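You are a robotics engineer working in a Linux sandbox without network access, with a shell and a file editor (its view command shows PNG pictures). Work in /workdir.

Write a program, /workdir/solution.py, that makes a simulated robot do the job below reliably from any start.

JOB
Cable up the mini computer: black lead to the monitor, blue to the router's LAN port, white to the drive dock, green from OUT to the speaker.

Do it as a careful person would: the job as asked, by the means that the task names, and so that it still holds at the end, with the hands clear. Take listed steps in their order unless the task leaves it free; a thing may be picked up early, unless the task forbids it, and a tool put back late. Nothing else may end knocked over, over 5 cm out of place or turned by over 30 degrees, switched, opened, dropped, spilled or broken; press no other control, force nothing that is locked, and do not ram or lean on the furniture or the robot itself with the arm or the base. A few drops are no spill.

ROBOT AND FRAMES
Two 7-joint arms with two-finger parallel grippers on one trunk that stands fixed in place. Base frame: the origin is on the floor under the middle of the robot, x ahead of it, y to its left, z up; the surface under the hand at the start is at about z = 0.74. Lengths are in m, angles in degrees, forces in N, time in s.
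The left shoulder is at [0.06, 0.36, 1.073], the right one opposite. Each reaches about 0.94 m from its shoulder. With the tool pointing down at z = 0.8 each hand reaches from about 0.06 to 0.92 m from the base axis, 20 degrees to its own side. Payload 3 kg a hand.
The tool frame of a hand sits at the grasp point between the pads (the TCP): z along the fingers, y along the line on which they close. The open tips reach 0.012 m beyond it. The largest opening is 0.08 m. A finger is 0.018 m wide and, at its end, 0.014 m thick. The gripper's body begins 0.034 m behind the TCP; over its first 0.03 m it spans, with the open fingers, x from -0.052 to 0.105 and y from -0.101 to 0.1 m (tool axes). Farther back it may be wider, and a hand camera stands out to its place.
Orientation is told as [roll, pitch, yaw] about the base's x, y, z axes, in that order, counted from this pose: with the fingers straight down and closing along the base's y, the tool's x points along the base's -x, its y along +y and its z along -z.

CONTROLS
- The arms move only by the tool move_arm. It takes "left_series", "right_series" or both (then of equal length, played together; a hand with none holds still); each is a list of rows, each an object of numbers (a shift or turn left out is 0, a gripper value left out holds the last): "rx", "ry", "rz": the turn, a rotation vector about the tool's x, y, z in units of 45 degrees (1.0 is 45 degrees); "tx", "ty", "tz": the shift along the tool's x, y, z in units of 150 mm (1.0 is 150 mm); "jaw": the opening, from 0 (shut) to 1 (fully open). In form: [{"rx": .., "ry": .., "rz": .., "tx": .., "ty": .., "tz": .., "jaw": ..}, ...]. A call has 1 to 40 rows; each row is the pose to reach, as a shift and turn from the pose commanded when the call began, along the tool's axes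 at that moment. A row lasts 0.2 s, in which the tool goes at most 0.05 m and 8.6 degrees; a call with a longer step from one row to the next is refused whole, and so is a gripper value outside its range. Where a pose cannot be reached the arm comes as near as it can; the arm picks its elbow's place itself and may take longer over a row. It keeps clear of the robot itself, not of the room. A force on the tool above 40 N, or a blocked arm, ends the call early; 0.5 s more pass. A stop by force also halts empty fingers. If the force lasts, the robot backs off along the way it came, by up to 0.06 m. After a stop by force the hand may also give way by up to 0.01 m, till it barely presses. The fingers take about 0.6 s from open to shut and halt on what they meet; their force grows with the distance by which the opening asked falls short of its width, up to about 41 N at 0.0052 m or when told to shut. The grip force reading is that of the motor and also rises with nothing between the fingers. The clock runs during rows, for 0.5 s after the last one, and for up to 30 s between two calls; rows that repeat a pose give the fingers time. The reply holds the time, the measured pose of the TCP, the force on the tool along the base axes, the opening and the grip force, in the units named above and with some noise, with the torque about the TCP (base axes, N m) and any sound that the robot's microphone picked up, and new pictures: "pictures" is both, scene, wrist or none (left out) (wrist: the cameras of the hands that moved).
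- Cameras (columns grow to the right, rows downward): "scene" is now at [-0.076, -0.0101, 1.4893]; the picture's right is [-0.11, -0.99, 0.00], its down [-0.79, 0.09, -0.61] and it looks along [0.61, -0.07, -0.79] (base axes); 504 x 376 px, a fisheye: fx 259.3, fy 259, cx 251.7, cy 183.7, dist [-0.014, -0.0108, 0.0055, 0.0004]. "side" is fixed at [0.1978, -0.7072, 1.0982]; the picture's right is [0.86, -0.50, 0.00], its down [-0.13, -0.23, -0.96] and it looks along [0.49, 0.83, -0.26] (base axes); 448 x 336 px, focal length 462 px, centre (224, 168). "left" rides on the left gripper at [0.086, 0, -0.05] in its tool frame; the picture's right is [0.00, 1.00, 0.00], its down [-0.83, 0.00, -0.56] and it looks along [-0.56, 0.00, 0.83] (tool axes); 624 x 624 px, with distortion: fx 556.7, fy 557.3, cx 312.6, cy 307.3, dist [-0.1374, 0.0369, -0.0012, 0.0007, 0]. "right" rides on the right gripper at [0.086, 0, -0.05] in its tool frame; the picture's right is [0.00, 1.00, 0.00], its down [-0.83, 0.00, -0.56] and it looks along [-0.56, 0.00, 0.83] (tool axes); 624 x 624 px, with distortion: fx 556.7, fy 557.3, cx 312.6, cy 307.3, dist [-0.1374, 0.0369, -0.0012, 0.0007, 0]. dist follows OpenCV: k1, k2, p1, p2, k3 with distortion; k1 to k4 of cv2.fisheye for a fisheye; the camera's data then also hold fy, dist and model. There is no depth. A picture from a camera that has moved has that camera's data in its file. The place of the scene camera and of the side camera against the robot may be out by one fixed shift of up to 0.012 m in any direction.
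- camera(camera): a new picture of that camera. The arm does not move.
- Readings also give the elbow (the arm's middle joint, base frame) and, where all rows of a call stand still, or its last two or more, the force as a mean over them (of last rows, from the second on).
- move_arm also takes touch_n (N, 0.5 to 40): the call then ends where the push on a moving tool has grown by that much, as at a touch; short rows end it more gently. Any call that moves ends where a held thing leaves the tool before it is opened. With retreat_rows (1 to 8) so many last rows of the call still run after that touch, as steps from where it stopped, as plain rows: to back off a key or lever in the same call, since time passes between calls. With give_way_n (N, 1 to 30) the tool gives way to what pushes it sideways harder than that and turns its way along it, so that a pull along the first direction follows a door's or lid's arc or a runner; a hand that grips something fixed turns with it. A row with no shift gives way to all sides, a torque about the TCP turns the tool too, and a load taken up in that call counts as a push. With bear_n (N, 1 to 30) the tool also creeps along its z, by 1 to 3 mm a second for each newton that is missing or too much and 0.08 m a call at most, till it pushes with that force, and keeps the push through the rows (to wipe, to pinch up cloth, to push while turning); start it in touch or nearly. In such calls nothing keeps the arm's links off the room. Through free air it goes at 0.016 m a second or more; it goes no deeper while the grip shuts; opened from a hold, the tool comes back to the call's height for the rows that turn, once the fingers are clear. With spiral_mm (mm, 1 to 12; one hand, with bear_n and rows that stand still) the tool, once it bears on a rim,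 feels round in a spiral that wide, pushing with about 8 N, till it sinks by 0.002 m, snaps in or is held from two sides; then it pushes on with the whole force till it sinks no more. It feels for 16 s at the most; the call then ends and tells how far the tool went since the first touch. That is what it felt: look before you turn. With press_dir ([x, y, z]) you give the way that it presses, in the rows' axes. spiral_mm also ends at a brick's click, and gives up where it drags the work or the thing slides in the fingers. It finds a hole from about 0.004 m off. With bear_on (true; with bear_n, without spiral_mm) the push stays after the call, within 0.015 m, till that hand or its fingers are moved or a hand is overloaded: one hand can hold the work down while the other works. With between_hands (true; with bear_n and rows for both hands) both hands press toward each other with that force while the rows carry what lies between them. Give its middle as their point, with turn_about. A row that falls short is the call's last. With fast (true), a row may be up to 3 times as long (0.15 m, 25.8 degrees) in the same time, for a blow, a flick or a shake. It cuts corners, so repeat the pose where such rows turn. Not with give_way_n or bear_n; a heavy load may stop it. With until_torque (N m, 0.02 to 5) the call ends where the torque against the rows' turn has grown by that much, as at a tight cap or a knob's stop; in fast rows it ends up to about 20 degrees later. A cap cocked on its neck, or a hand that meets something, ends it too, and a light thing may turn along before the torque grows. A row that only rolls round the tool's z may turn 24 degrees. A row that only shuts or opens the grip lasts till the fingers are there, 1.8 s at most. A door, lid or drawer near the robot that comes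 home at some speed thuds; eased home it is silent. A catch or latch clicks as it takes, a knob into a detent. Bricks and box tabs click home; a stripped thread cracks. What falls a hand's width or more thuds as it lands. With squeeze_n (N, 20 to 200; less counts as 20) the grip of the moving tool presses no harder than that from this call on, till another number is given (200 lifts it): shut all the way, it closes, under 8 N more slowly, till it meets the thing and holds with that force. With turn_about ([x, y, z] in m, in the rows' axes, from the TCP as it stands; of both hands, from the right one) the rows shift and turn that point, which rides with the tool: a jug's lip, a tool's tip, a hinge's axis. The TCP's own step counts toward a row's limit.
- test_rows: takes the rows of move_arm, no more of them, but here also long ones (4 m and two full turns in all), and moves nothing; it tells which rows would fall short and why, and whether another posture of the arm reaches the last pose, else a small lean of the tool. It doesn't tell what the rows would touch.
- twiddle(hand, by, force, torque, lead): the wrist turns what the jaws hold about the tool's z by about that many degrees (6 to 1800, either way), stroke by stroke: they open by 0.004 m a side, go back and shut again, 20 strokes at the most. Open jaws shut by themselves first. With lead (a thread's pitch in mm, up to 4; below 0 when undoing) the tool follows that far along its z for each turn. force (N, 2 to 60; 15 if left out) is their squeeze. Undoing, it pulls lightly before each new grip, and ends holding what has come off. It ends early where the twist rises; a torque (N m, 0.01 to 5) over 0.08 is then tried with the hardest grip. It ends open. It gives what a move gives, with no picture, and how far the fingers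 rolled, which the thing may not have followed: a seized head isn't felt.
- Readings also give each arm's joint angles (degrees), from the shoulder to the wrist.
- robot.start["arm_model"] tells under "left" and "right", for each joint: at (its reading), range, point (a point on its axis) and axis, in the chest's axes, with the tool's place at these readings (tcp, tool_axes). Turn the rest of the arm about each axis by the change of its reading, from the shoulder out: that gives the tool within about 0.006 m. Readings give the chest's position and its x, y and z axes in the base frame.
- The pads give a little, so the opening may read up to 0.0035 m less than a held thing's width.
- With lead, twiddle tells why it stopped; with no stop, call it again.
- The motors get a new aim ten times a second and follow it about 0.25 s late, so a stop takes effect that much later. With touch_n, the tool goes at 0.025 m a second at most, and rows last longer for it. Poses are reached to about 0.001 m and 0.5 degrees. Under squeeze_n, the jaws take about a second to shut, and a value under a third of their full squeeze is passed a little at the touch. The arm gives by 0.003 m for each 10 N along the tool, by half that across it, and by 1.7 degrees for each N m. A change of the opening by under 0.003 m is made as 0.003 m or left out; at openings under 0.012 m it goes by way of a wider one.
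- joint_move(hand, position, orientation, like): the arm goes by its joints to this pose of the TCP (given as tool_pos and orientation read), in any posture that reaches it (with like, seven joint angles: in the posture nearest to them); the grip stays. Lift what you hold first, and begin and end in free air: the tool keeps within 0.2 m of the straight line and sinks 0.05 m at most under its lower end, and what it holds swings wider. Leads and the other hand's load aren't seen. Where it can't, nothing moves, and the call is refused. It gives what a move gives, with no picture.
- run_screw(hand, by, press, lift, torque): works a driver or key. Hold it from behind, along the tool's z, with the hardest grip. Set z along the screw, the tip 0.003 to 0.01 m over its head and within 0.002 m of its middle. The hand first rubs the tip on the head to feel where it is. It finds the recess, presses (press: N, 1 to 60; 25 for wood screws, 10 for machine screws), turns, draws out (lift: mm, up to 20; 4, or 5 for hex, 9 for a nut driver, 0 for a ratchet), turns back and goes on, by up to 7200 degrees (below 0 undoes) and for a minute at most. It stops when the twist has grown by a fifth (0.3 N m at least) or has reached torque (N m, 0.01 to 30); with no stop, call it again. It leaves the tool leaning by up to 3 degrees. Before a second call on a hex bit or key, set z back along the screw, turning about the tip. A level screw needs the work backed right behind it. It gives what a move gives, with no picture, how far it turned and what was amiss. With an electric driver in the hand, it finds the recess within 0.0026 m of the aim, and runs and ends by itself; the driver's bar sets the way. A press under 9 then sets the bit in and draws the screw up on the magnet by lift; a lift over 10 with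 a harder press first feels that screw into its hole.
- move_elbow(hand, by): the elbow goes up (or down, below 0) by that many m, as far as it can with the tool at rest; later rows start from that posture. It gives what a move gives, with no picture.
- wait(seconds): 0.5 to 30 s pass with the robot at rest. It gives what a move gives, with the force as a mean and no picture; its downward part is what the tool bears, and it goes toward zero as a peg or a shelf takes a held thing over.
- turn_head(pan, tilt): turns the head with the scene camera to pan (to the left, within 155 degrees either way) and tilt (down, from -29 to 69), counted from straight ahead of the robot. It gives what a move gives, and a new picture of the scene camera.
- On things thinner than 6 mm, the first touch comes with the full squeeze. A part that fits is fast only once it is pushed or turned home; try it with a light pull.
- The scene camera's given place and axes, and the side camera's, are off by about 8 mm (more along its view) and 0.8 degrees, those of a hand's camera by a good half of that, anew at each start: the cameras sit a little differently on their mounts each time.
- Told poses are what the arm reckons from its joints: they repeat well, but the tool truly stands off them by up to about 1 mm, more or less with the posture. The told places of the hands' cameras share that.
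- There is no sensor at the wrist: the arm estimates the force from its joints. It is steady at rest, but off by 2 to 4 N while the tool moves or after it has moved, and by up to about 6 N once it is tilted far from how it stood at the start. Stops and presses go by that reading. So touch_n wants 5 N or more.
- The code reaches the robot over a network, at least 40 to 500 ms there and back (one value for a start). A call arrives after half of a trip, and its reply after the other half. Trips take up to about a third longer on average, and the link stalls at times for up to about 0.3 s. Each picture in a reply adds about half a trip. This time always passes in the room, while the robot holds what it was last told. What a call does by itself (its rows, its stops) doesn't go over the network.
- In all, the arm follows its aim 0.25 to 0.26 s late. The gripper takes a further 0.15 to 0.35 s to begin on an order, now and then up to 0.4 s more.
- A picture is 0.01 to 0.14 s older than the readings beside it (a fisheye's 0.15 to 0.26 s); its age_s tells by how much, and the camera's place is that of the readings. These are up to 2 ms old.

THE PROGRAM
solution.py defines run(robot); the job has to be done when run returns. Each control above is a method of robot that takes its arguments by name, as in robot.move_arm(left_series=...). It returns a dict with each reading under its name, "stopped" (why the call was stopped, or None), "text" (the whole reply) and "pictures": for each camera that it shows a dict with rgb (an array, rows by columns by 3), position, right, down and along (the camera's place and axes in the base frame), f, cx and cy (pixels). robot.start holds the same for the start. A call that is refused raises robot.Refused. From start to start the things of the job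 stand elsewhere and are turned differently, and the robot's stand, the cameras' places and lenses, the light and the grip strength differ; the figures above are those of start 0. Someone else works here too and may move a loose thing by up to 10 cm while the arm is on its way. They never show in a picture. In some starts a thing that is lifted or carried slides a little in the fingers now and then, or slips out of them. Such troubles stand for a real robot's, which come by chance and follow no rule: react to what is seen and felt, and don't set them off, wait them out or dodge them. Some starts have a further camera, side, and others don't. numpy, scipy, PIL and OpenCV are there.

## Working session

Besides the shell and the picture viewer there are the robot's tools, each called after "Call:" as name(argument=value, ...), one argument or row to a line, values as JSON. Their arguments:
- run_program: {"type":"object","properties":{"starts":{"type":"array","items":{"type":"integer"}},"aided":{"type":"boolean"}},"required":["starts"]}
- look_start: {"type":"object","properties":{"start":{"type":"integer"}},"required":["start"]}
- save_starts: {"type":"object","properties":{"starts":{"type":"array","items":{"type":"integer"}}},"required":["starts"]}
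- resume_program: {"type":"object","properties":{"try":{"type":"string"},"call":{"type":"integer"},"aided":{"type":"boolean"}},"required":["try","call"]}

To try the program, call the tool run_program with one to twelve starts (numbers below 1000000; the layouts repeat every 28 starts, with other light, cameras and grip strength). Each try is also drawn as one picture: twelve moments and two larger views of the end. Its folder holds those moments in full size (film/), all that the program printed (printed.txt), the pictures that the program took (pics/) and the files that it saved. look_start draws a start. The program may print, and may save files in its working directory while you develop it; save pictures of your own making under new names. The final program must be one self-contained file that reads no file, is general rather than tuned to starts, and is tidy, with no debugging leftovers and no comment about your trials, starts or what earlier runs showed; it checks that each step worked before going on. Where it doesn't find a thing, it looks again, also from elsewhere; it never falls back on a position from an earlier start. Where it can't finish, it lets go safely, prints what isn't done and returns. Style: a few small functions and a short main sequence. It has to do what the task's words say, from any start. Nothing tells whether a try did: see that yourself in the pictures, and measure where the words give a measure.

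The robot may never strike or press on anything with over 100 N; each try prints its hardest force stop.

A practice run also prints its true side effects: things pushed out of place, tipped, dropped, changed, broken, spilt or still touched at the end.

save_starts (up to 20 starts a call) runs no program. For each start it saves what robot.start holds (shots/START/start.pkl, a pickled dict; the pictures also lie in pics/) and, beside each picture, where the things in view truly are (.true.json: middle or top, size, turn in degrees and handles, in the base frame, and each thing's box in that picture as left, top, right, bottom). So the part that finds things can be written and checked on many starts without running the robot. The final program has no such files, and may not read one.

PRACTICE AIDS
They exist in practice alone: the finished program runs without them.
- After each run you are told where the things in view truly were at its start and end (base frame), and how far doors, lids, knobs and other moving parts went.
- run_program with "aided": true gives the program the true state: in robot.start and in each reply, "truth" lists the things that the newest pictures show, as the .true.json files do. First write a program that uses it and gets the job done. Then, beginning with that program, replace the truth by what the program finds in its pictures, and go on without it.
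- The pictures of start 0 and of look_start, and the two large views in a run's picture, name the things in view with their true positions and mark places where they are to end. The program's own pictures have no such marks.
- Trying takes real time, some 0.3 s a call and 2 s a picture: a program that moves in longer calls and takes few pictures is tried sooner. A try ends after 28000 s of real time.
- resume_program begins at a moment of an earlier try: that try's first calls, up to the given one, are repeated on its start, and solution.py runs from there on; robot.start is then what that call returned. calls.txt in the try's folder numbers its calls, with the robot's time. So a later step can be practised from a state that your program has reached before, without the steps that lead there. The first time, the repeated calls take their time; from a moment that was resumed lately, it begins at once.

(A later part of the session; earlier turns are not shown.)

```bash
cd /workdir; cat > tab.py <<'E'
import json,pickle,glob,os
for s in range(28):
    if not os.path.exists(f'shots/{s}'): continue
    d=pickle.load(open(f'shots/{s}/start.pkl','rb'))
    t=json.load(open(f'shots/{s}/pics/000_scene.true.json'))['things']
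    print(s,d['left_tool_pos'],d['right_tool_pos'],d['head pan, tilt'],list(d['pictures']), d['chest position'])
    print('    ',' | '.join(f"{x['name']} {x['centre']} {x.get('yaw','')}" for x in t if 'plug' not in x['name'] and 'lead' not in x['name']))
    print('    ',' | '.join(f"{x['name'][:3]} {x['centre'][:2]} {x.get('yaw','')}" for x in t if 'plug' in x['name'] ))
E
python3 tab.py
```

```text
0 [0.6181, 0.3205, 1.0424] [0.6025, -0.2493, 1.0081] [-6.5, 52.3] ['scene', 'right', 'left', 'side'] [0.0, 0.0, 1.073]
     speaker [0.786, -0.304, 0.821] -92.0 | drive dock [0.79, -0.174, 0.807] -92.0 | small monitor [0.805, 0.303, 0.837] -92.0 | door lever [0.389, 0.572, 1.021] 
     bla [0.689, 0.075] 178.0 | bla [0.647, 0.076] 178.0 | blu [0.613, 0.075] 178.0 | blu [0.571, 0.077] 178.0 | whi [0.608, -0.084] -2.0 | whi [0.566, -0.082] -2.0 | gre [0.684, -0.084] -2.0 | gre [0.642, -0.082] -2.0
1 [0.5593, 0.2929, 1.0879] [0.6273, -0.2756, 1.0769] [28.9, 45.1] ['scene', 'right', 'left', 'side'] [0.0001, -0.0, 1.073]
     speaker [0.794, -0.248, 0.821] -97.0 | door lever [0.389, 0.622, 1.021]  | drive dock [0.809, -0.119, 0.807] -97.0 | small monitor [0.865, 0.354, 0.837] -97.0
     bla [0.729, 0.137] 173.0 | bla [0.688, 0.142] 173.0 | blu [0.654, 0.144] 173.0 | blu [0.612, 0.149] 173.0 | whi [0.635, -0.014] -7.0 | whi [0.593, -0.009] -7.0 | gre [0.711, -0.02] -7.0 | gre [0.669, -0.015] -7.0
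2 [0.5994, 0.2925, 1.0858] [0.6155, -0.1434, 1.0556] [10.5, 35.0] ['scene', 'right', 'left', 'side'] [-0.0002, -0.0001, 1.0732]
     speaker [0.82, -0.216, 0.821] -91.0 | drive dock [0.823, -0.086, 0.807] -91.0 | small monitor [0.834, 0.391, 0.837] -91.0 | router [0.831, 0.241, 0.816] -91.0
     bla [0.72, 0.162] 179.0 | bla [0.678, 0.163] 179.0 | blu [0.644, 0.162] 179.0 | blu [0.602, 0.163] 179.0 | whi [0.64, 0.003] -1.0 | whi [0.598, 0.004] -1.0 | gre [0.716, 0.004] -1.0 | gre [0.674, 0.005] -1.0
3 [0.5114, 0.3419, 1.0875] [0.4084, -0.0393, 1.1006] [11.0, 18.9] ['scene', 'right', 'left', 'side'] [-0.0, 0.0, 1.0731]
     door lever [0.389, 0.722, 1.021] 
     bla [0.752, 0.263] 180.0 | bla [0.71, 0.263] 180.0 | blu [0.676, 0.261] 180.0 | blu [0.634, 0.261] 180.0 | whi [0.676, 0.102] 0.0 | whi [0.634, 0.102] 0.0 | gre [0.752, 0.104] 0.0 | gre [0.71, 0.104] 0.0
4 [0.4525, 0.2473, 1.0394] [0.579, -0.1617, 1.1094] [-14.5, 31.2] ['scene', 'right', 'left', 'side'] [0.0001, -0.0, 1.0729]
     door lever [0.389, 0.622, 1.021]  | speaker [0.819, -0.247, 0.821] -93.0 | drive dock [0.826, -0.117, 0.807] -93.0
     bla [0.73, 0.134] 177.0 | bla [0.688, 0.137] 177.0 | blu [0.654, 0.136] 177.0 | blu [0.612, 0.139] 177.0 | whi [0.646, -0.022] -3.0 | whi [0.604, -0.02] -3.0 | gre [0.722, -0.024] -3.0 | gre [0.68, -0.022] -3.0
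5 [0.5917, 0.3165, 1.0317] [0.548, -0.1569, 1.0158] [8.4, 51.6] ['scene', 'right', 'left', 'side'] [-0.0, -0.0001, 1.073]
     small monitor [0.835, 0.371, 0.837] -89.0 | speaker [0.844, -0.236, 0.821] -89.0 | router [0.837, 0.221, 0.816] -89.0 | door lever [0.389, 0.622, 1.021] 
     bla [0.729, 0.138] -179.0 | bla [0.687, 0.137] -179.0 | blu [0.653, 0.135] -179.0 | blu [0.611, 0.134] -179.0 | whi [0.656, -0.024] 1.0 | whi [0.614, -0.025] 1.0 | gre [0.731, -0.021] 1.0 | gre [0.69, -0.021] 1.0
6 [0.5384, 0.285, 1.0448] [0.56, -0.1415, 1.0659] [-18.1, 46.2] ['scene', 'right', 'left', 'side'] [-0.0001, -0.0002, 1.073]
     speaker [0.803, -0.213, 0.821] -92.0 | drive dock [0.807, -0.083, 0.807] -92.0 | router [0.818, 0.244, 0.816] -92.0 | small monitor [0.823, 0.394, 0.837] -92.0
     bla [0.706, 0.166] 178.0 | bla [0.664, 0.168] 178.0 | blu [0.63, 0.167] 178.0 | blu [0.588, 0.168] 178.0 | whi [0.625, 0.008] -2.0 | whi [0.583, 0.009] -2.0 | gre [0.701, 0.008] -2.0 | gre [0.659, 0.009] -2.0
7 [0.4311, 0.2954, 1.0442] [0.6433, -0.1206, 1.085] [13.6, 51.0] ['scene', 'right', 'left', 'side'] [0.0, 0.0, 1.0729]
     speaker [0.857, -0.212, 0.821] -88.0 | drive dock [0.853, -0.082, 0.807] -88.0 | door lever [0.389, 0.672, 1.021]  | teal job board [0.761, 0.08, 0.766] -88.0
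     bla [0.738, 0.16] -178.0 | bla [0.695, 0.159] -178.0 | blu [0.662, 0.156] -178.0 | blu [0.62, 0.155] -178.0 | whi [0.666, -0.003] 2.0 | whi [0.624, -0.004] 2.0 | gre [0.742, 0.002] 2.0 | gre [0.7, 0.001] 2.0
8 [0.5621, 0.3152, 1.0277] [0.4999, -0.1778, 1.0136] [12.0, 42.9] ['scene', 'right', 'left', 'side'] [-0.0001, -0.0001, 1.0731]
     door lever [0.389, 0.622, 1.021]  | small monitor [0.832, 0.36, 0.837] -93.0 | speaker [0.802, -0.247, 0.821] -93.0 | router [0.825, 0.21, 0.816] -93.0
     bla [0.712, 0.134] 177.0 | bla [0.67, 0.136] 177.0 | blu [0.636, 0.136] 177.0 | blu [0.594, 0.138] 177.0 | whi [0.628, -0.023] -3.0 | whi [0.586, -0.021] -3.0 | gre [0.704, -0.024] -3.0 | gre [0.662, -0.022] -3.0
9 [0.4825, 0.2479, 1.0647] [0.5776, -0.1255, 1.018] [-13.2, 46.7] ['scene', 'right', 'left', 'side'] [0.0002, -0.0, 1.0732]
     speaker [0.847, -0.211, 0.821] -91.0 | drive dock [0.849, -0.081, 0.807] -91.0 | teal job board [0.763, 0.085, 0.766] -91.0 | mini computer [0.851, 0.084, 0.777] -91.0
     bla [0.743, 0.166] 179.0 | bla [0.701, 0.166] 179.0 | blu [0.667, 0.165] 179.0 | blu [0.625, 0.165] 179.0 | whi [0.665, 0.006] -1.0 | whi [0.623, 0.006] -1.0 | gre [0.741, 0.007] -1.0 | gre [0.699, 0.008] -1.0
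10 [0.5784, 0.3051, 1.0894] [0.5134, -0.2023, 1.0511] [-6.1, 33.5] ['scene', 'right', 'left', 'side'] [0.0001, -0.0, 1.0729]
     door lever [0.389, 0.572, 1.021]  | small monitor [0.791, 0.337, 0.837] -90.0 | speaker [0.796, -0.27, 0.821] -90.0 | drive dock [0.795, -0.14, 0.807] -90.0
     bla [0.684, 0.105] -180.0 | bla [0.642, 0.105] -180.0 | blu [0.608, 0.102] -180.0 | blu [0.566, 0.102] -180.0 | whi [0.609, -0.057] 0.0 | whi [0.567, -0.057] 0.0 | gre [0.685, -0.054] 0.0 | gre [0.643, -0.054] 0.0
11 [0.5379, 0.2521, 1.1021] [0.5948, -0.2384, 1.0249] [7.6, 38.5] ['scene', 'right', 'left', 'side'] [-0.0001, -0.0, 1.0729]
     speaker [0.789, -0.235, 0.821] -94.0 | drive dock [0.797, -0.105, 0.807] -94.0 | door lever [0.389, 0.622, 1.021]  | router [0.819, 0.221, 0.816] -94.0
     bla [0.705, 0.147] 176.0 | bla [0.663, 0.15] 176.0 | blu [0.629, 0.15] 176.0 | blu [0.587, 0.153] 176.0 | whi [0.618, -0.009] -4.0 | whi [0.576, -0.006] -4.0 | gre [0.694, -0.011] -4.0 | gre [0.652, -0.008] -4.0
12 [0.5557, 0.2658, 1.1041] [0.6322, -0.2536, 1.0776] [22.0, 43.3] ['scene', 'right', 'left', 'side'] [-0.0001, 0.0, 1.0729]
     speaker [0.793, -0.306, 0.821] -96.0 | drive dock [0.807, -0.177, 0.807] -96.0 | door lever [0.389, 0.572, 1.021]  | mini computer [0.825, -0.013, 0.777] -96.0
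     bla [0.726, 0.079] 174.0 | bla [0.684, 0.084] 174.0 | blu [0.65, 0.085] 174.0 | blu [0.608, 0.09] 174.0 | whi [0.632, -0.073] -6.0 | whi [0.591, -0.068] -6.0 | gre [0.708, -0.079] -6.0 | gre [0.667, -0.074] -6.0
13 [0.5194, 0.3228, 1.0349] [0.4059, -0.0563, 1.0702] [19.2, 50.7] ['scene', 'right', 'left', 'side'] [0.0, 0.0001, 1.0729]
     teal job board [0.742, 0.17, 0.766] -96.0 | router [0.847, 0.321, 0.816] -96.0 | door lever [0.389, 0.722, 1.021]  | mini computer [0.83, 0.16, 0.777] -96.0
     bla [0.73, 0.252] 174.0 | bla [0.688, 0.257] 174.0 | blu [0.654, 0.258] 174.0 | blu [0.613, 0.263] 174.0 | whi [0.637, 0.1] -6.0 | whi [0.595, 0.105] -6.0 | gre [0.713, 0.095] -6.0 | gre [0.671, 0.099] -6.0
14 [0.5404, 0.2628, 1.0753] [0.5829, -0.1977, 1.1045] [9.3, 40.4] ['scene', 'right', 'left', 'side'] [-0.0001, 0.0, 1.0731]
     speaker [0.839, -0.212, 0.821] -88.0 | door lever [0.389, 0.622, 1.021]  | router [0.825, 0.245, 0.816] -88.0 | small monitor [0.82, 0.395, 0.837] -88.0
     bla [0.719, 0.16] -178.0 | bla [0.677, 0.159] -178.0 | blu [0.643, 0.156] -178.0 | blu [0.601, 0.154] -178.0 | whi [0.648, -0.003] 2.0 | whi [0.606, -0.005] 2.0 | gre [0.723, 0.001] 2.0 | gre [0.682, 0.0] 2.0
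15 [0.6346, 0.2862, 1.0319] [0.6081, -0.1561, 1.0512] [-2.4, 54.2] ['scene', 'right', 'left', 'side'] [0.0, 0.0002, 1.0731]
     small monitor [0.79, 0.376, 0.837] -84.0 | router [0.806, 0.227, 0.816] -84.0 | speaker [0.855, -0.228, 0.821] -84.0 | drive dock [0.841, -0.099, 0.807] -84.0
     bla [0.706, 0.134] -174.0 | bla [0.665, 0.129] -174.0 | blu [0.631, 0.124] -174.0 | blu [0.589, 0.119] -174.0 | whi [0.648, -0.034] 6.0 | whi [0.606, -0.039] 6.0 | gre [0.723, -0.024] 6.0 | gre [0.682, -0.028] 6.0
16 [0.4707, 0.27, 1.0839] [0.5314, -0.2342, 1.0974] [0.0, 39.0] ['scene', 'right', 'left', 'side'] [0.0001, -0.0001, 1.073]
     door lever [0.389, 0.622, 1.021]  | speaker [0.838, -0.246, 0.821] -91.0
     bla [0.734, 0.131] 179.0 | bla [0.692, 0.132] 179.0 | blu [0.658, 0.13] 179.0 | blu [0.616, 0.131] 179.0 | whi [0.656, -0.029] -1.0 | whi [0.614, -0.028] -1.0 | gre [0.732, -0.027] -1.0 | gre [0.69, -0.027] -1.0
17 [0.5259, 0.3128, 1.104] [0.6022, -0.1719, 1.0367] [-13.2, 57.2] ['scene', 'right', 'left', 'side'] [-0.0, -0.0, 1.0729]
     speaker [0.846, -0.249, 0.821] -90.0 | door lever [0.389, 0.622, 1.021]  | drive dock [0.845, -0.119, 0.807] -90.0 | teal job board [0.756, 0.046, 0.766] -90.0
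     bla [0.734, 0.126] -179.0 | bla [0.692, 0.126] -180.0 | blu [0.658, 0.123] -180.0 | blu [0.616, 0.123] -180.0 | whi [0.659, -0.036] 0.0 | whi [0.617, -0.036] 0.0 | gre [0.735, -0.033] 0.0 | gre [0.693, -0.033] 0.0
18 [0.4246, 0.2964, 1.0502] [0.6511, -0.1972, 1.057] [21.1, 55.4] ['scene', 'right', 'left', 'side'] [0.0001, 0.0002, 1.073]
     speaker [0.859, -0.164, 0.821] -92.0 | door lever [0.389, 0.672, 1.021]  | drive dock [0.864, -0.034, 0.807] -92.0
     bla [0.764, 0.215] 178.0 | bla [0.722, 0.217] 178.0 | blu [0.688, 0.216] 178.0 | blu [0.646, 0.217] 178.0 | whi [0.682, 0.057] -2.0 | whi [0.64, 0.059] -2.0 | gre [0.758, 0.057] -2.0 | gre [0.716, 0.058] -2.0
19 [0.5642, 0.2885, 1.0243] [0.6693, -0.2021, 1.1002] [10.2, 49.9] ['scene', 'right', 'left', 'side'] [-0.0001, -0.0001, 1.0729]
     speaker [0.821, -0.244, 0.821] -91.0 | small monitor [0.83, 0.362, 0.837] -91.0 | drive dock [0.823, -0.114, 0.807] -91.0 | router [0.827, 0.213, 0.816] -91.0
     bla [0.717, 0.133] 179.0 | bla [0.675, 0.133] 179.0 | blu [0.641, 0.132] 179.0 | blu [0.599, 0.132] 179.0 | whi [0.639, -0.027] -1.0 | whi [0.597, -0.027] -1.0 | gre [0.715, -0.026] -1.0 | gre [0.673, -0.025] -1.0
20 [0.5635, 0.2478, 1.0924] [0.5011, -0.246, 1.073] [8.5, 50.4] ['scene', 'right', 'left', 'side'] [0.0001, 0.0002, 1.073]
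     door lever [0.389, 0.572, 1.021]  | speaker [0.788, -0.313, 0.821] -93.0 | small monitor [0.823, 0.293, 0.837] -93.0 | router [0.814, 0.143, 0.816] -93.0
     bla [0.701, 0.068] 177.0 | bla [0.659, 0.07] 177.0 | blu [0.625, 0.07] 177.0 | blu [0.583, 0.073] 177.0 | whi [0.615, -0.089] -3.0 | whi [0.574, -0.086] -3.0 | gre [0.691, -0.09] -3.0 | gre [0.65, -0.088] -3.0
21 [0.5761, 0.3235, 1.1024] [0.5601, -0.1953, 1.0997] [26.0, 30.5] ['scene', 'right', 'left', 'side'] [0.0001, -0.0001, 1.073]
     door lever [0.389, 0.622, 1.021]  | small monitor [0.804, 0.393, 0.837] -87.0 | speaker [0.834, -0.213, 0.821] -87.0 | router [0.811, 0.244, 0.816] -87.0
     bla [0.707, 0.157] -177.0 | bla [0.665, 0.155] -177.0 | blu [0.631, 0.151] -177.0 | blu [0.589, 0.149] -177.0 | whi [0.639, -0.008] 3.0 | whi [0.597, -0.01] 3.0 | gre [0.714, -0.001] 3.0 | gre [0.672, -0.004] 3.0
22 [0.5964, 0.3402, 1.0966] [0.6145, -0.1717, 1.0974] [8.8, 48.8] ['scene', 'right', 'left', 'side'] [0.0001, -0.0001, 1.073]
     speaker [0.857, -0.181, 0.821] -88.0 | small monitor [0.833, 0.425, 0.837] -88.0 | door lever [0.389, 0.672, 1.021]  | router [0.839, 0.275, 0.816] -88.0
     bla [0.733, 0.19] -178.0 | bla [0.691, 0.188] -178.0 | blu [0.657, 0.184] -178.0 | blu [0.615, 0.183] -178.0 | whi [0.664, 0.026] 2.0 | whi [0.622, 0.024] 2.0 | gre [0.739, 0.031] 2.0 | gre [0.698, 0.029] 2.0
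23 [0.6289, 0.2903, 1.056] [0.5995, -0.1461, 1.1173] [-15.9, 45.8] ['scene', 'right', 'left', 'side'] [0.0001, -0.0002, 1.073]
     small monitor [0.829, 0.356, 0.837] -90.0 | router [0.831, 0.206, 0.816] -90.0 | speaker [0.834, -0.251, 0.821] -90.0 | door lever [0.389, 0.622, 1.021] 
     bla [0.722, 0.124] -180.0 | bla [0.68, 0.123] -180.0 | blu [0.646, 0.121] -180.0 | blu [0.604, 0.121] -180.0 | whi [0.648, -0.038] 0.0 | whi [0.606, -0.038] 0.0 | gre [0.724, -0.035] 0.0 | gre [0.682, -0.035] 0.0
24 [0.4364, 0.2859, 1.1163] [0.5521, -0.1238, 1.0385] [-0.7, 51.2] ['scene', 'right', 'left', 'side'] [0.0, 0.0002, 1.073]
     door lever [0.389, 0.622, 1.021]  | speaker [0.807, -0.24, 0.821] -95.0 | drive dock [0.818, -0.11, 0.807] -95.0 | teal job board [0.744, 0.062, 0.766] -95.0
     bla [0.729, 0.144] 175.0 | bla [0.687, 0.147] 175.0 | blu [0.653, 0.148] 175.0 | blu [0.612, 0.151] 175.0 | whi [0.64, -0.011] -5.0 | whi [0.599, -0.007] -5.0 | gre [0.716, -0.014] -5.0 | gre [0.675, -0.011] -5.0
25 [0.5716, 0.3095, 1.1151] [0.6365, -0.1985, 1.1034] [13.2, 42.3] ['scene', 'right', 'left', 'side'] [-0.0001, 0.0001, 1.073]
     speaker [0.872, -0.221, 0.821] -85.0 | door lever [0.389, 0.622, 1.021]  | small monitor [0.814, 0.383, 0.837] -85.0 | drive dock [0.859, -0.091, 0.807] -85.0
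     bla [0.728, 0.143] -175.0 | bla [0.686, 0.139] -175.0 | blu [0.652, 0.133] -175.0 | blu [0.61, 0.129] -175.0 | whi [0.667, -0.025] 5.0 | whi [0.625, -0.029] 5.0 | gre [0.743, -0.015] 5.0 | gre [0.701, -0.019] 5.0
26 [0.5578, 0.2353, 1.0498] [0.5385, -0.1454, 1.0431] [7.3, 50.4] ['scene', 'right', 'left', 'side'] [0.0001, 0.0001, 1.073]
     speaker [0.783, -0.231, 0.821] -90.0 | router [0.786, 0.226, 0.816] -90.0 | drive dock [0.784, -0.101, 0.807] -90.0 | small monitor [0.787, 0.376, 0.837] -90.0
     bla [0.677, 0.145] 180.0 | bla [0.635, 0.145] 180.0 | blu [0.601, 0.143] 180.0 | blu [0.559, 0.144] 180.0 | whi [0.6, -0.016] 0.0 | whi [0.558, -0.015] 0.0 | gre [0.676, -0.014] 0.0 | gre [0.634, -0.013] 0.0
27 [0.5732, 0.246, 1.1139] [0.606, -0.1387, 1.0537] [4.5, 52.2] ['scene', 'right', 'left', 'side'] [0.0, 0.0, 1.0729]
     speaker [0.793, -0.217, 0.821] -93.0 | drive dock [0.799, -0.087, 0.807] -93.0 | teal job board [0.718, 0.082, 0.766] -93.0 | mini computer [0.806, 0.078, 0.777] -93.0
     bla [0.701, 0.163] 177.0 | bla [0.659, 0.165] 177.0 | blu [0.625, 0.165] 177.0 | blu [0.583, 0.167] 177.0 | whi [0.618, 0.006] -3.0 | whi [0.576, 0.008] -3.0 | gre [0.694, 0.005] -3.0 | gre [0.652, 0.007] -3.0
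```

```bash
cd /workdir; cat > mont.py <<'E'
import sys,cv2,numpy as np
def mont(files,out,cols,scale=1.0,labels=None):
    ims=[cv2.imread(f) if isinstance(f,str) else f for f in files]
    ims=[cv2.resize(i,None,fx=scale,fy=scale,interpolation=cv2.INTER_AREA if scale<1 else cv2.INTER_CUBIC) for i in ims]
    h=max(i.shape[0] for i in ims);w=max(i.shape[1] for i in ims)
    rows=(len(ims)+cols-1)//cols
    M=np.zeros((rows*h,cols*w,3),np.uint8)
    for k,i in enumerate(ims):
        r,c=divmod(k,cols); M[r*h:r*h+i.shape[0],c*w:c*w+i.shape[1]]=i
        if labels: cv2.putText(M,str(labels[k]),(c*w+4,r*h+16),0,0.5,(0,255,255),1,cv2.LINE_AA)
    cv2.imwrite(out,M)
if __name__=='__main__':
    mont(sys.argv[4:],sys.argv[1],int(sys.argv[2]),float(sys.argv[3]))
E
mkdir -p v; python3 mont.py v/a.png 3 1 shots/9/pics/000_{right,left}.png shots/13/pics/000_{right,left}.png shots/27/pics/000_{right,left}.png; python3 mont.py v/b.png 2 1.8 shots/{0,3,9,13}/pics/000_side.png
```

```text
(no output)
```

View /workdir/v/a.png

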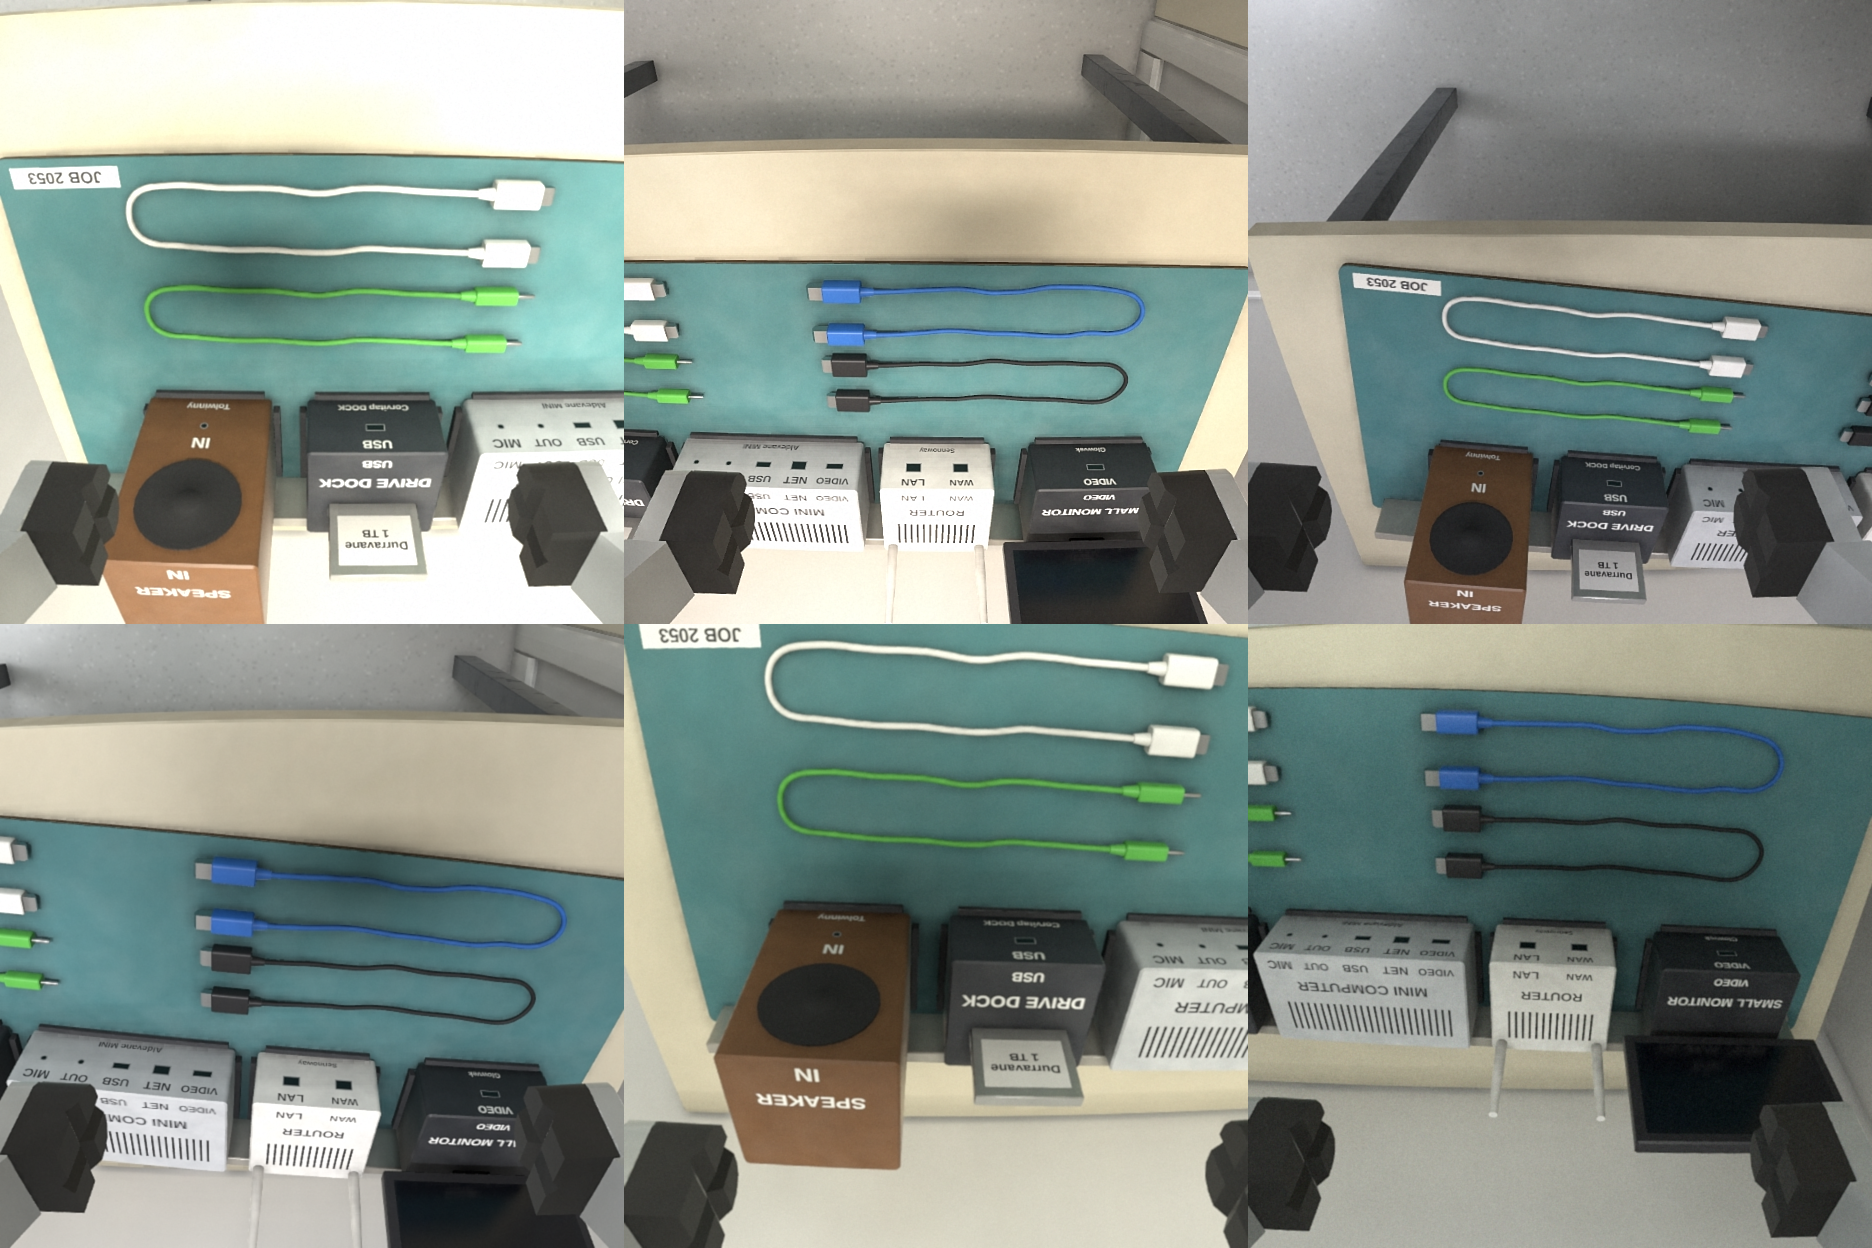

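View /workdir/v/b.png

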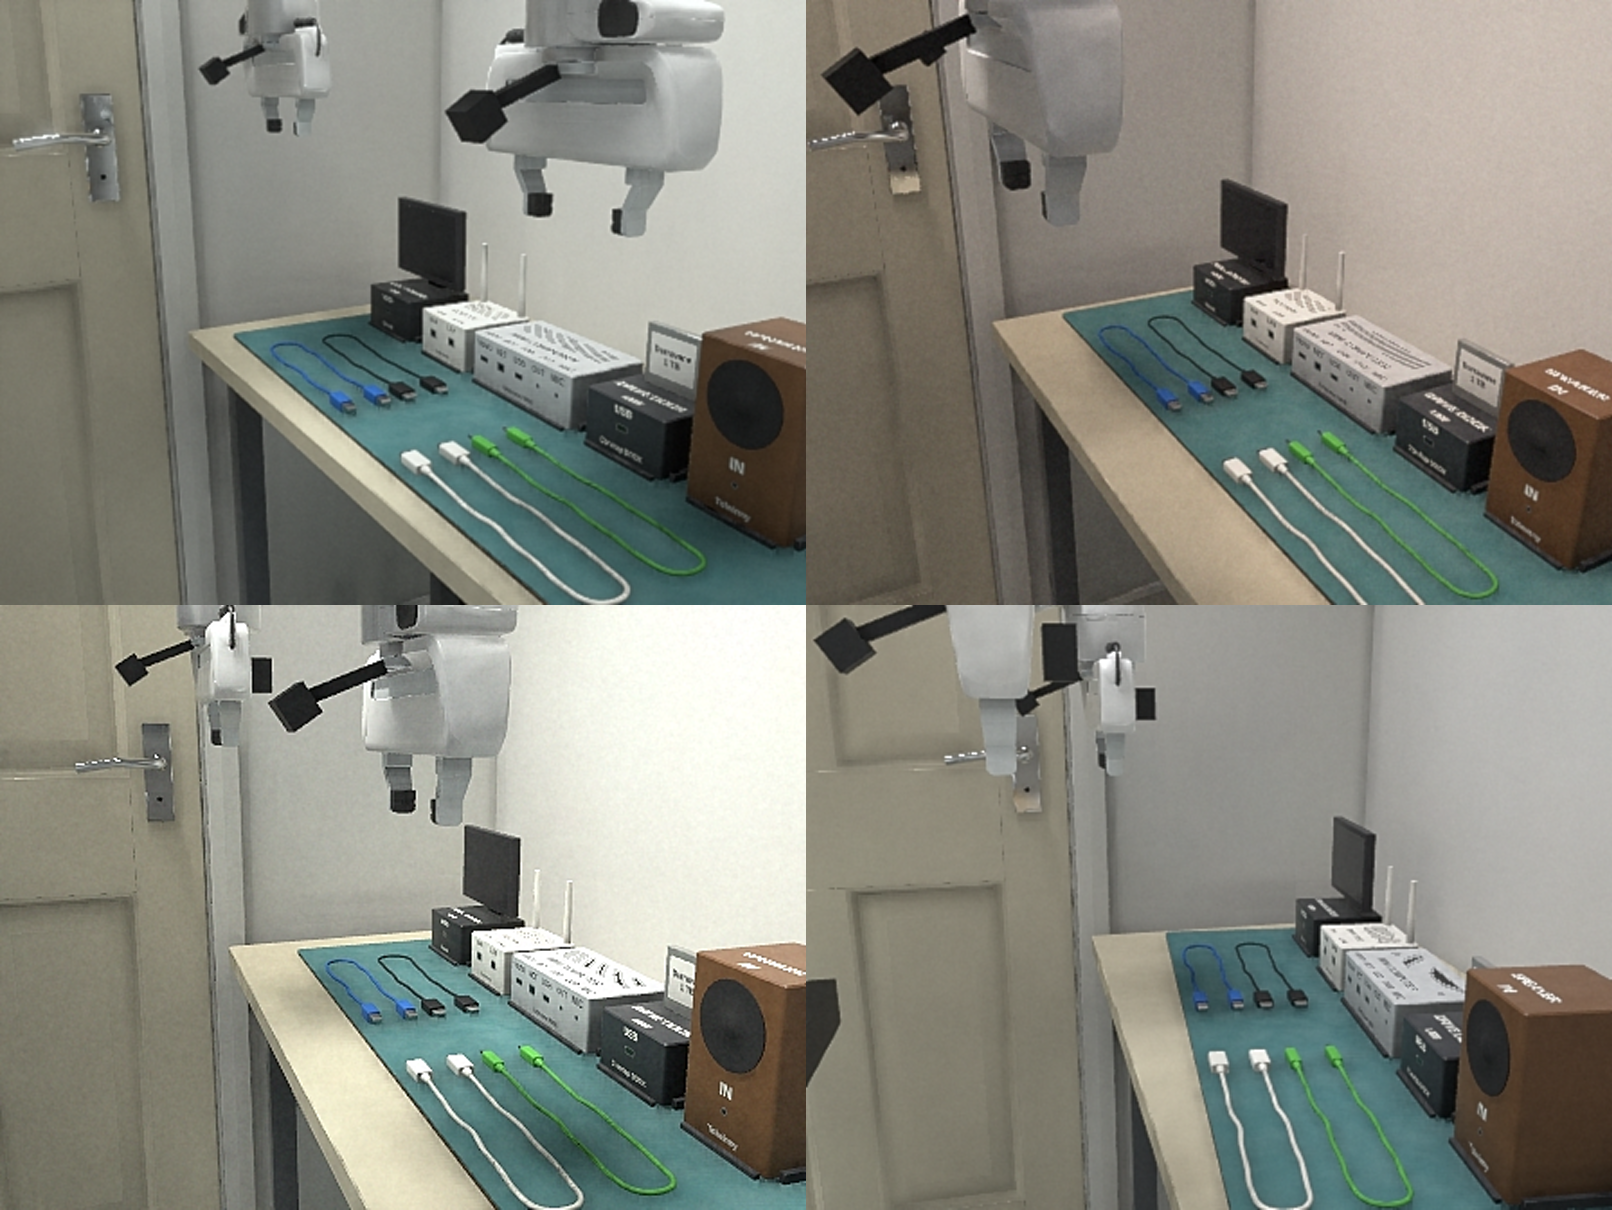

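```bash
cd /workdir; cat > geo.py <<'E'
import numpy as np, cv2, json, pickle
def project(cam,P):
    P=np.atleast_2d(np.asarray(P,float))-np.asarray(cam['position'])
    R=np.array([cam['right'],cam['down'],cam['along']])
    c=P@R.T
    x,y=c[:,0]/c[:,2],c[:,1]/c[:,2]
    d=cam.get('dist')
    if d is not None and cam.get('model')=='radial':
        r2=x*x+y*y
        k=1+d[0]*r2+d[1]*r2**2+d[4]*r2**3
        x,y=x*k+2*d[2]*x*y+d[3]*(r2+2*x*x),y*k+d[2]*(r2+2*y*y)+2*d[3]*x*y
    elif d is not None:
        r=np.hypot(c[:,0],c[:,1]);t=np.arctan2(r,c[:,2])
        td=t*(1+d[0]*t**2+d[1]*t**4+d[2]*t**6+d[3]*t**8)
        x,y=c[:,0]/r*td,c[:,1]/r*td
    return np.stack([cam['f']*x+cam['cx'],cam.get('fy',cam['f'])*y+cam['cy']],1)
def rectify(cam,origin,ex,ey,nx,ny,res):
    u,v=np.meshgrid(np.arange(nx),np.arange(ny))
    P=np.asarray(origin)+res*(u.reshape(-1,1)*np.asarray(ex)+v.reshape(-1,1)*np.asarray(ey))
    p=project(cam,P).astype(np.float32).reshape(ny,nx,2)
    return cv2.remap(cam['rgb'],p[...,0],p[...,1],cv2.INTER_CUBIC)
def load(path):
    c=json.load(open(path+'.json')); c['rgb']=cv2.imread(path+'.png')[...,::-1].copy(); return c
def things(s):
    T=[]
    for c in ('scene','left','right','side'):
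        try: T+=json.load(open(f'shots/{s}/pics/000_{c}.true.json'))['things']
        except FileNotFoundError: pass
    D={}
    for t in T: D[(t['name'],tuple(t['centre']))]=t
    return list(D.values())
def board(s):
    T=things(s)
    P={}
    for t in T:
        if 'plug' in t['name']: P.setdefault(t['name'],[]).append(np.array(t['centre']))
    L=np.mean(P['black plug']+P['blue plug'],0);Rr=np.mean(P['white plug']+P['green plug'],0)
    a=np.mean(P['black plug']+P['green plug'],0)-np.mean(P['white plug']+P['blue plug'],0)
    return (L+Rr)/2, np.arctan2((L-Rr)[1],(L-Rr)[0])-np.pi/2, T
E
cat > t1.py <<'E'
from geo import *
from mont import mont
ims=[]
for s in range(28):
    o,yaw,T=board(s)
    ex=np.array([np.cos(yaw),np.sin(yaw),0]);ey=np.array([-ex[1],ex[0],0])
    print(s,np.round(o,3),round(np.degrees(yaw),1),' | '.join(f"{t['name'][:8]} {(t['centre']-o)@ex:.3f} {(t['centre']-o)@ey:.3f} {t['centre'][2]} {t.get('size','')}" for t in sorted(T,key=lambda t:t['name']) if 'plug' not in t['name'] and 'lead' not in t['name'] and 'door' not in t['name']))
    d=pickle.load(open(f'shots/{s}/start.pkl','rb'))
    org=o+ex*0.118+ey*0.37; org[2]=0.815
    a=rectify(d['pictures']['left'],org,-ey,[0,0,-1],740,75,0.001)
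    b=rectify(d['pictures']['right'],org,-ey,[0,0,-1],740,75,0.001)
    ims.append(np.hstack([a[:,:480],b[:,280:]])[...,::-1])
mont(ims,'v/a.png',2,1,list(range(28)))
E
python3 t1.py
```

```text
0 [ 0.628 -0.004  0.752] -1.8 drive do 0.168 -0.165 0.807 [0.104, 0.1, 0.122] | small mo 0.168 0.312 0.837 [0.172, 0.1, 0.182] | speaker 0.168 -0.295 0.821 [0.1, 0.1, 0.15]
1 [0.661 0.064 0.752] -6.8 drive do 0.168 -0.165 0.807 [0.104, 0.1, 0.122] | small mo 0.168 0.312 0.837 [0.172, 0.1, 0.182] | speaker 0.169 -0.294 0.821 [0.1, 0.1, 0.15]
2 [0.659 0.083 0.752] -1.4 drive do 0.168 -0.165 0.807 [0.104, 0.1, 0.122] | router 0.168 0.162 0.816 [0.104, 0.1, 0.14] | small mo 0.167 0.312 0.837 [0.172, 0.1, 0.182] | speaker 0.168 -0.295 0.821 [0.1, 0.1, 0.15]
3 [0.693 0.182 0.752] 0.0 
4 [0.667 0.057 0.752] -2.9 drive do 0.168 -0.166 0.807 [0.104, 0.1, 0.122] | speaker 0.167 -0.296 0.821 [0.1, 0.1, 0.15]
5 [0.671 0.057 0.752] 1.0 router 0.168 0.161 0.816 [0.104, 0.1, 0.14] | small mo 0.169 0.311 0.837 [0.172, 0.1, 0.182] | speaker 0.168 -0.296 0.821 [0.1, 0.1, 0.15]
6 [0.644 0.088 0.752] -1.8 drive do 0.168 -0.166 0.807 [0.104, 0.1, 0.122] | router 0.168 0.162 0.816 [0.104, 0.1, 0.14] | small mo 0.169 0.312 0.837 [0.172, 0.1, 0.182] | speaker 0.168 -0.296 0.821 [0.1, 0.1, 0.15]
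7 [0.681 0.078 0.752] 1.5 drive do 0.168 -0.165 0.807 [0.104, 0.1, 0.122] | speaker 0.168 -0.295 0.821 [0.1, 0.1, 0.15] | teal job 0.080 -0.000 0.766 [0.84, 0.32, 0.052]
8 [0.649 0.057 0.752] -2.9 router 0.168 0.162 0.816 [0.104, 0.1, 0.14] | small mo 0.167 0.312 0.837 [0.172, 0.1, 0.182] | speaker 0.168 -0.296 0.821 [0.1, 0.1, 0.15]
9 [0.683 0.086 0.752] -0.7 drive do 0.168 -0.165 0.807 [0.104, 0.1, 0.122] | mini com 0.168 -0.000 0.777 [0.18, 0.1, 0.062] | speaker 0.168 -0.295 0.821 [0.1, 0.1, 0.15] | teal job 0.080 -0.000 0.766 [0.84, 0.32, 0.052]
10 [0.626 0.024 0.752] 0.4 drive do 0.168 -0.165 0.807 [0.104, 0.1, 0.122] | small mo 0.167 0.312 0.837 [0.172, 0.1, 0.182] | speaker 0.169 -0.295 0.821 [0.1, 0.1, 0.15]
11 [0.64  0.071 0.752] -4.0 drive do 0.168 -0.164 0.807 [0.104, 0.1, 0.122] | router 0.168 0.162 0.816 [0.104, 0.1, 0.14] | speaker 0.169 -0.295 0.821 [0.1, 0.1, 0.15]
12 [0.658 0.005 0.752] -6.3 drive do 0.168 -0.165 0.807 [0.104, 0.1, 0.122] | mini com 0.168 -0.000 0.777 [0.18, 0.1, 0.062] | speaker 0.168 -0.295 0.821 [0.1, 0.1, 0.15]
13 [0.663 0.179 0.752] -6.2 mini com 0.168 -0.000 0.777 [0.18, 0.1, 0.062] | router 0.168 0.162 0.816 [0.104, 0.1, 0.14] | teal job 0.080 0.000 0.766 [0.84, 0.32, 0.052]
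14 [0.662 0.078 0.752] 1.7 router 0.168 0.162 0.816 [0.104, 0.1, 0.14] | small mo 0.167 0.312 0.837 [0.172, 0.1, 0.182] | speaker 0.168 -0.295 0.821 [0.1, 0.1, 0.15]
15 [0.656 0.048 0.752] 6.2 drive do 0.168 -0.166 0.807 [0.104, 0.1, 0.122] | router 0.168 0.162 0.816 [0.104, 0.1, 0.14] | small mo 0.168 0.312 0.837 [0.172, 0.1, 0.182] | speaker 0.168 -0.295 0.821 [0.1, 0.1, 0.15]
16 [0.674 0.052 0.752] -0.7 speaker 0.168 -0.296 0.821 [0.1, 0.1, 0.15]
17 [0.676 0.045 0.752] 0.4 drive do 0.168 -0.165 0.807 [0.104, 0.1, 0.122] | speaker 0.169 -0.295 0.821 [0.1, 0.1, 0.15] | teal job 0.081 0.000 0.766 [0.84, 0.32, 0.052]
18 [0.702 0.137 0.752] -2.2 drive do 0.168 -0.165 0.807 [0.104, 0.1, 0.122] | speaker 0.168 -0.295 0.821 [0.1, 0.1, 0.15]
19 [0.657 0.053 0.752] -0.7 drive do 0.168 -0.165 0.807 [0.104, 0.1, 0.122] | router 0.168 0.162 0.816 [0.104, 0.1, 0.14] | small mo 0.169 0.311 0.837 [0.172, 0.1, 0.182] | speaker 0.168 -0.295 0.821 [0.1, 0.1, 0.15]
20 [ 0.637 -0.009  0.752] -3.4 router 0.167 0.162 0.816 [0.104, 0.1, 0.14] | small mo 0.167 0.313 0.837 [0.172, 0.1, 0.182] | speaker 0.169 -0.294 0.821 [0.1, 0.1, 0.15]
21 [0.652 0.074 0.752] 2.7 router 0.167 0.163 0.816 [0.104, 0.1, 0.14] | small mo 0.167 0.312 0.837 [0.172, 0.1, 0.182] | speaker 0.169 -0.295 0.821 [0.1, 0.1, 0.15]
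22 [0.677 0.107 0.752] 2.4 router 0.169 0.161 0.816 [0.104, 0.1, 0.14] | small mo 0.169 0.311 0.837 [0.172, 0.1, 0.182] | speaker 0.167 -0.295 0.821 [0.1, 0.1, 0.15]
23 [0.664 0.043 0.752] 0.7 router 0.169 0.161 0.816 [0.104, 0.1, 0.14] | small mo 0.169 0.311 0.837 [0.172, 0.1, 0.182] | speaker 0.166 -0.296 0.821 [0.1, 0.1, 0.15]
24 [0.664 0.068 0.752] -4.6 drive do 0.168 -0.165 0.807 [0.104, 0.1, 0.122] | speaker 0.167 -0.296 0.821 [0.1, 0.1, 0.15] | teal job 0.080 0.000 0.766 [0.84, 0.32, 0.052]
25 [0.677 0.057 0.752] 5.4 drive do 0.168 -0.165 0.807 [0.104, 0.1, 0.122] | small mo 0.168 0.312 0.837 [0.172, 0.1, 0.182] | speaker 0.168 -0.295 0.821 [0.1, 0.1, 0.15]
26 [0.617 0.065 0.752] -0.4 drive do 0.168 -0.165 0.807 [0.104, 0.1, 0.122] | router 0.167 0.162 0.816 [0.104, 0.1, 0.14] | small mo 0.168 0.312 0.837 [0.172, 0.1, 0.182] | speaker 0.167 -0.295 0.821 [0.1, 0.1, 0.15]
27 [0.638 0.086 0.752] -2.5 drive do 0.168 -0.166 0.807 [0.104, 0.1, 0.122] | mini com 0.168 -0.000 0.777 [0.18, 0.1, 0.062] | speaker 0.168 -0.296 0.821 [0.1, 0.1, 0.15] | teal job 0.080 -0.000 0.766 [0.84, 0.32, 0.052]
```

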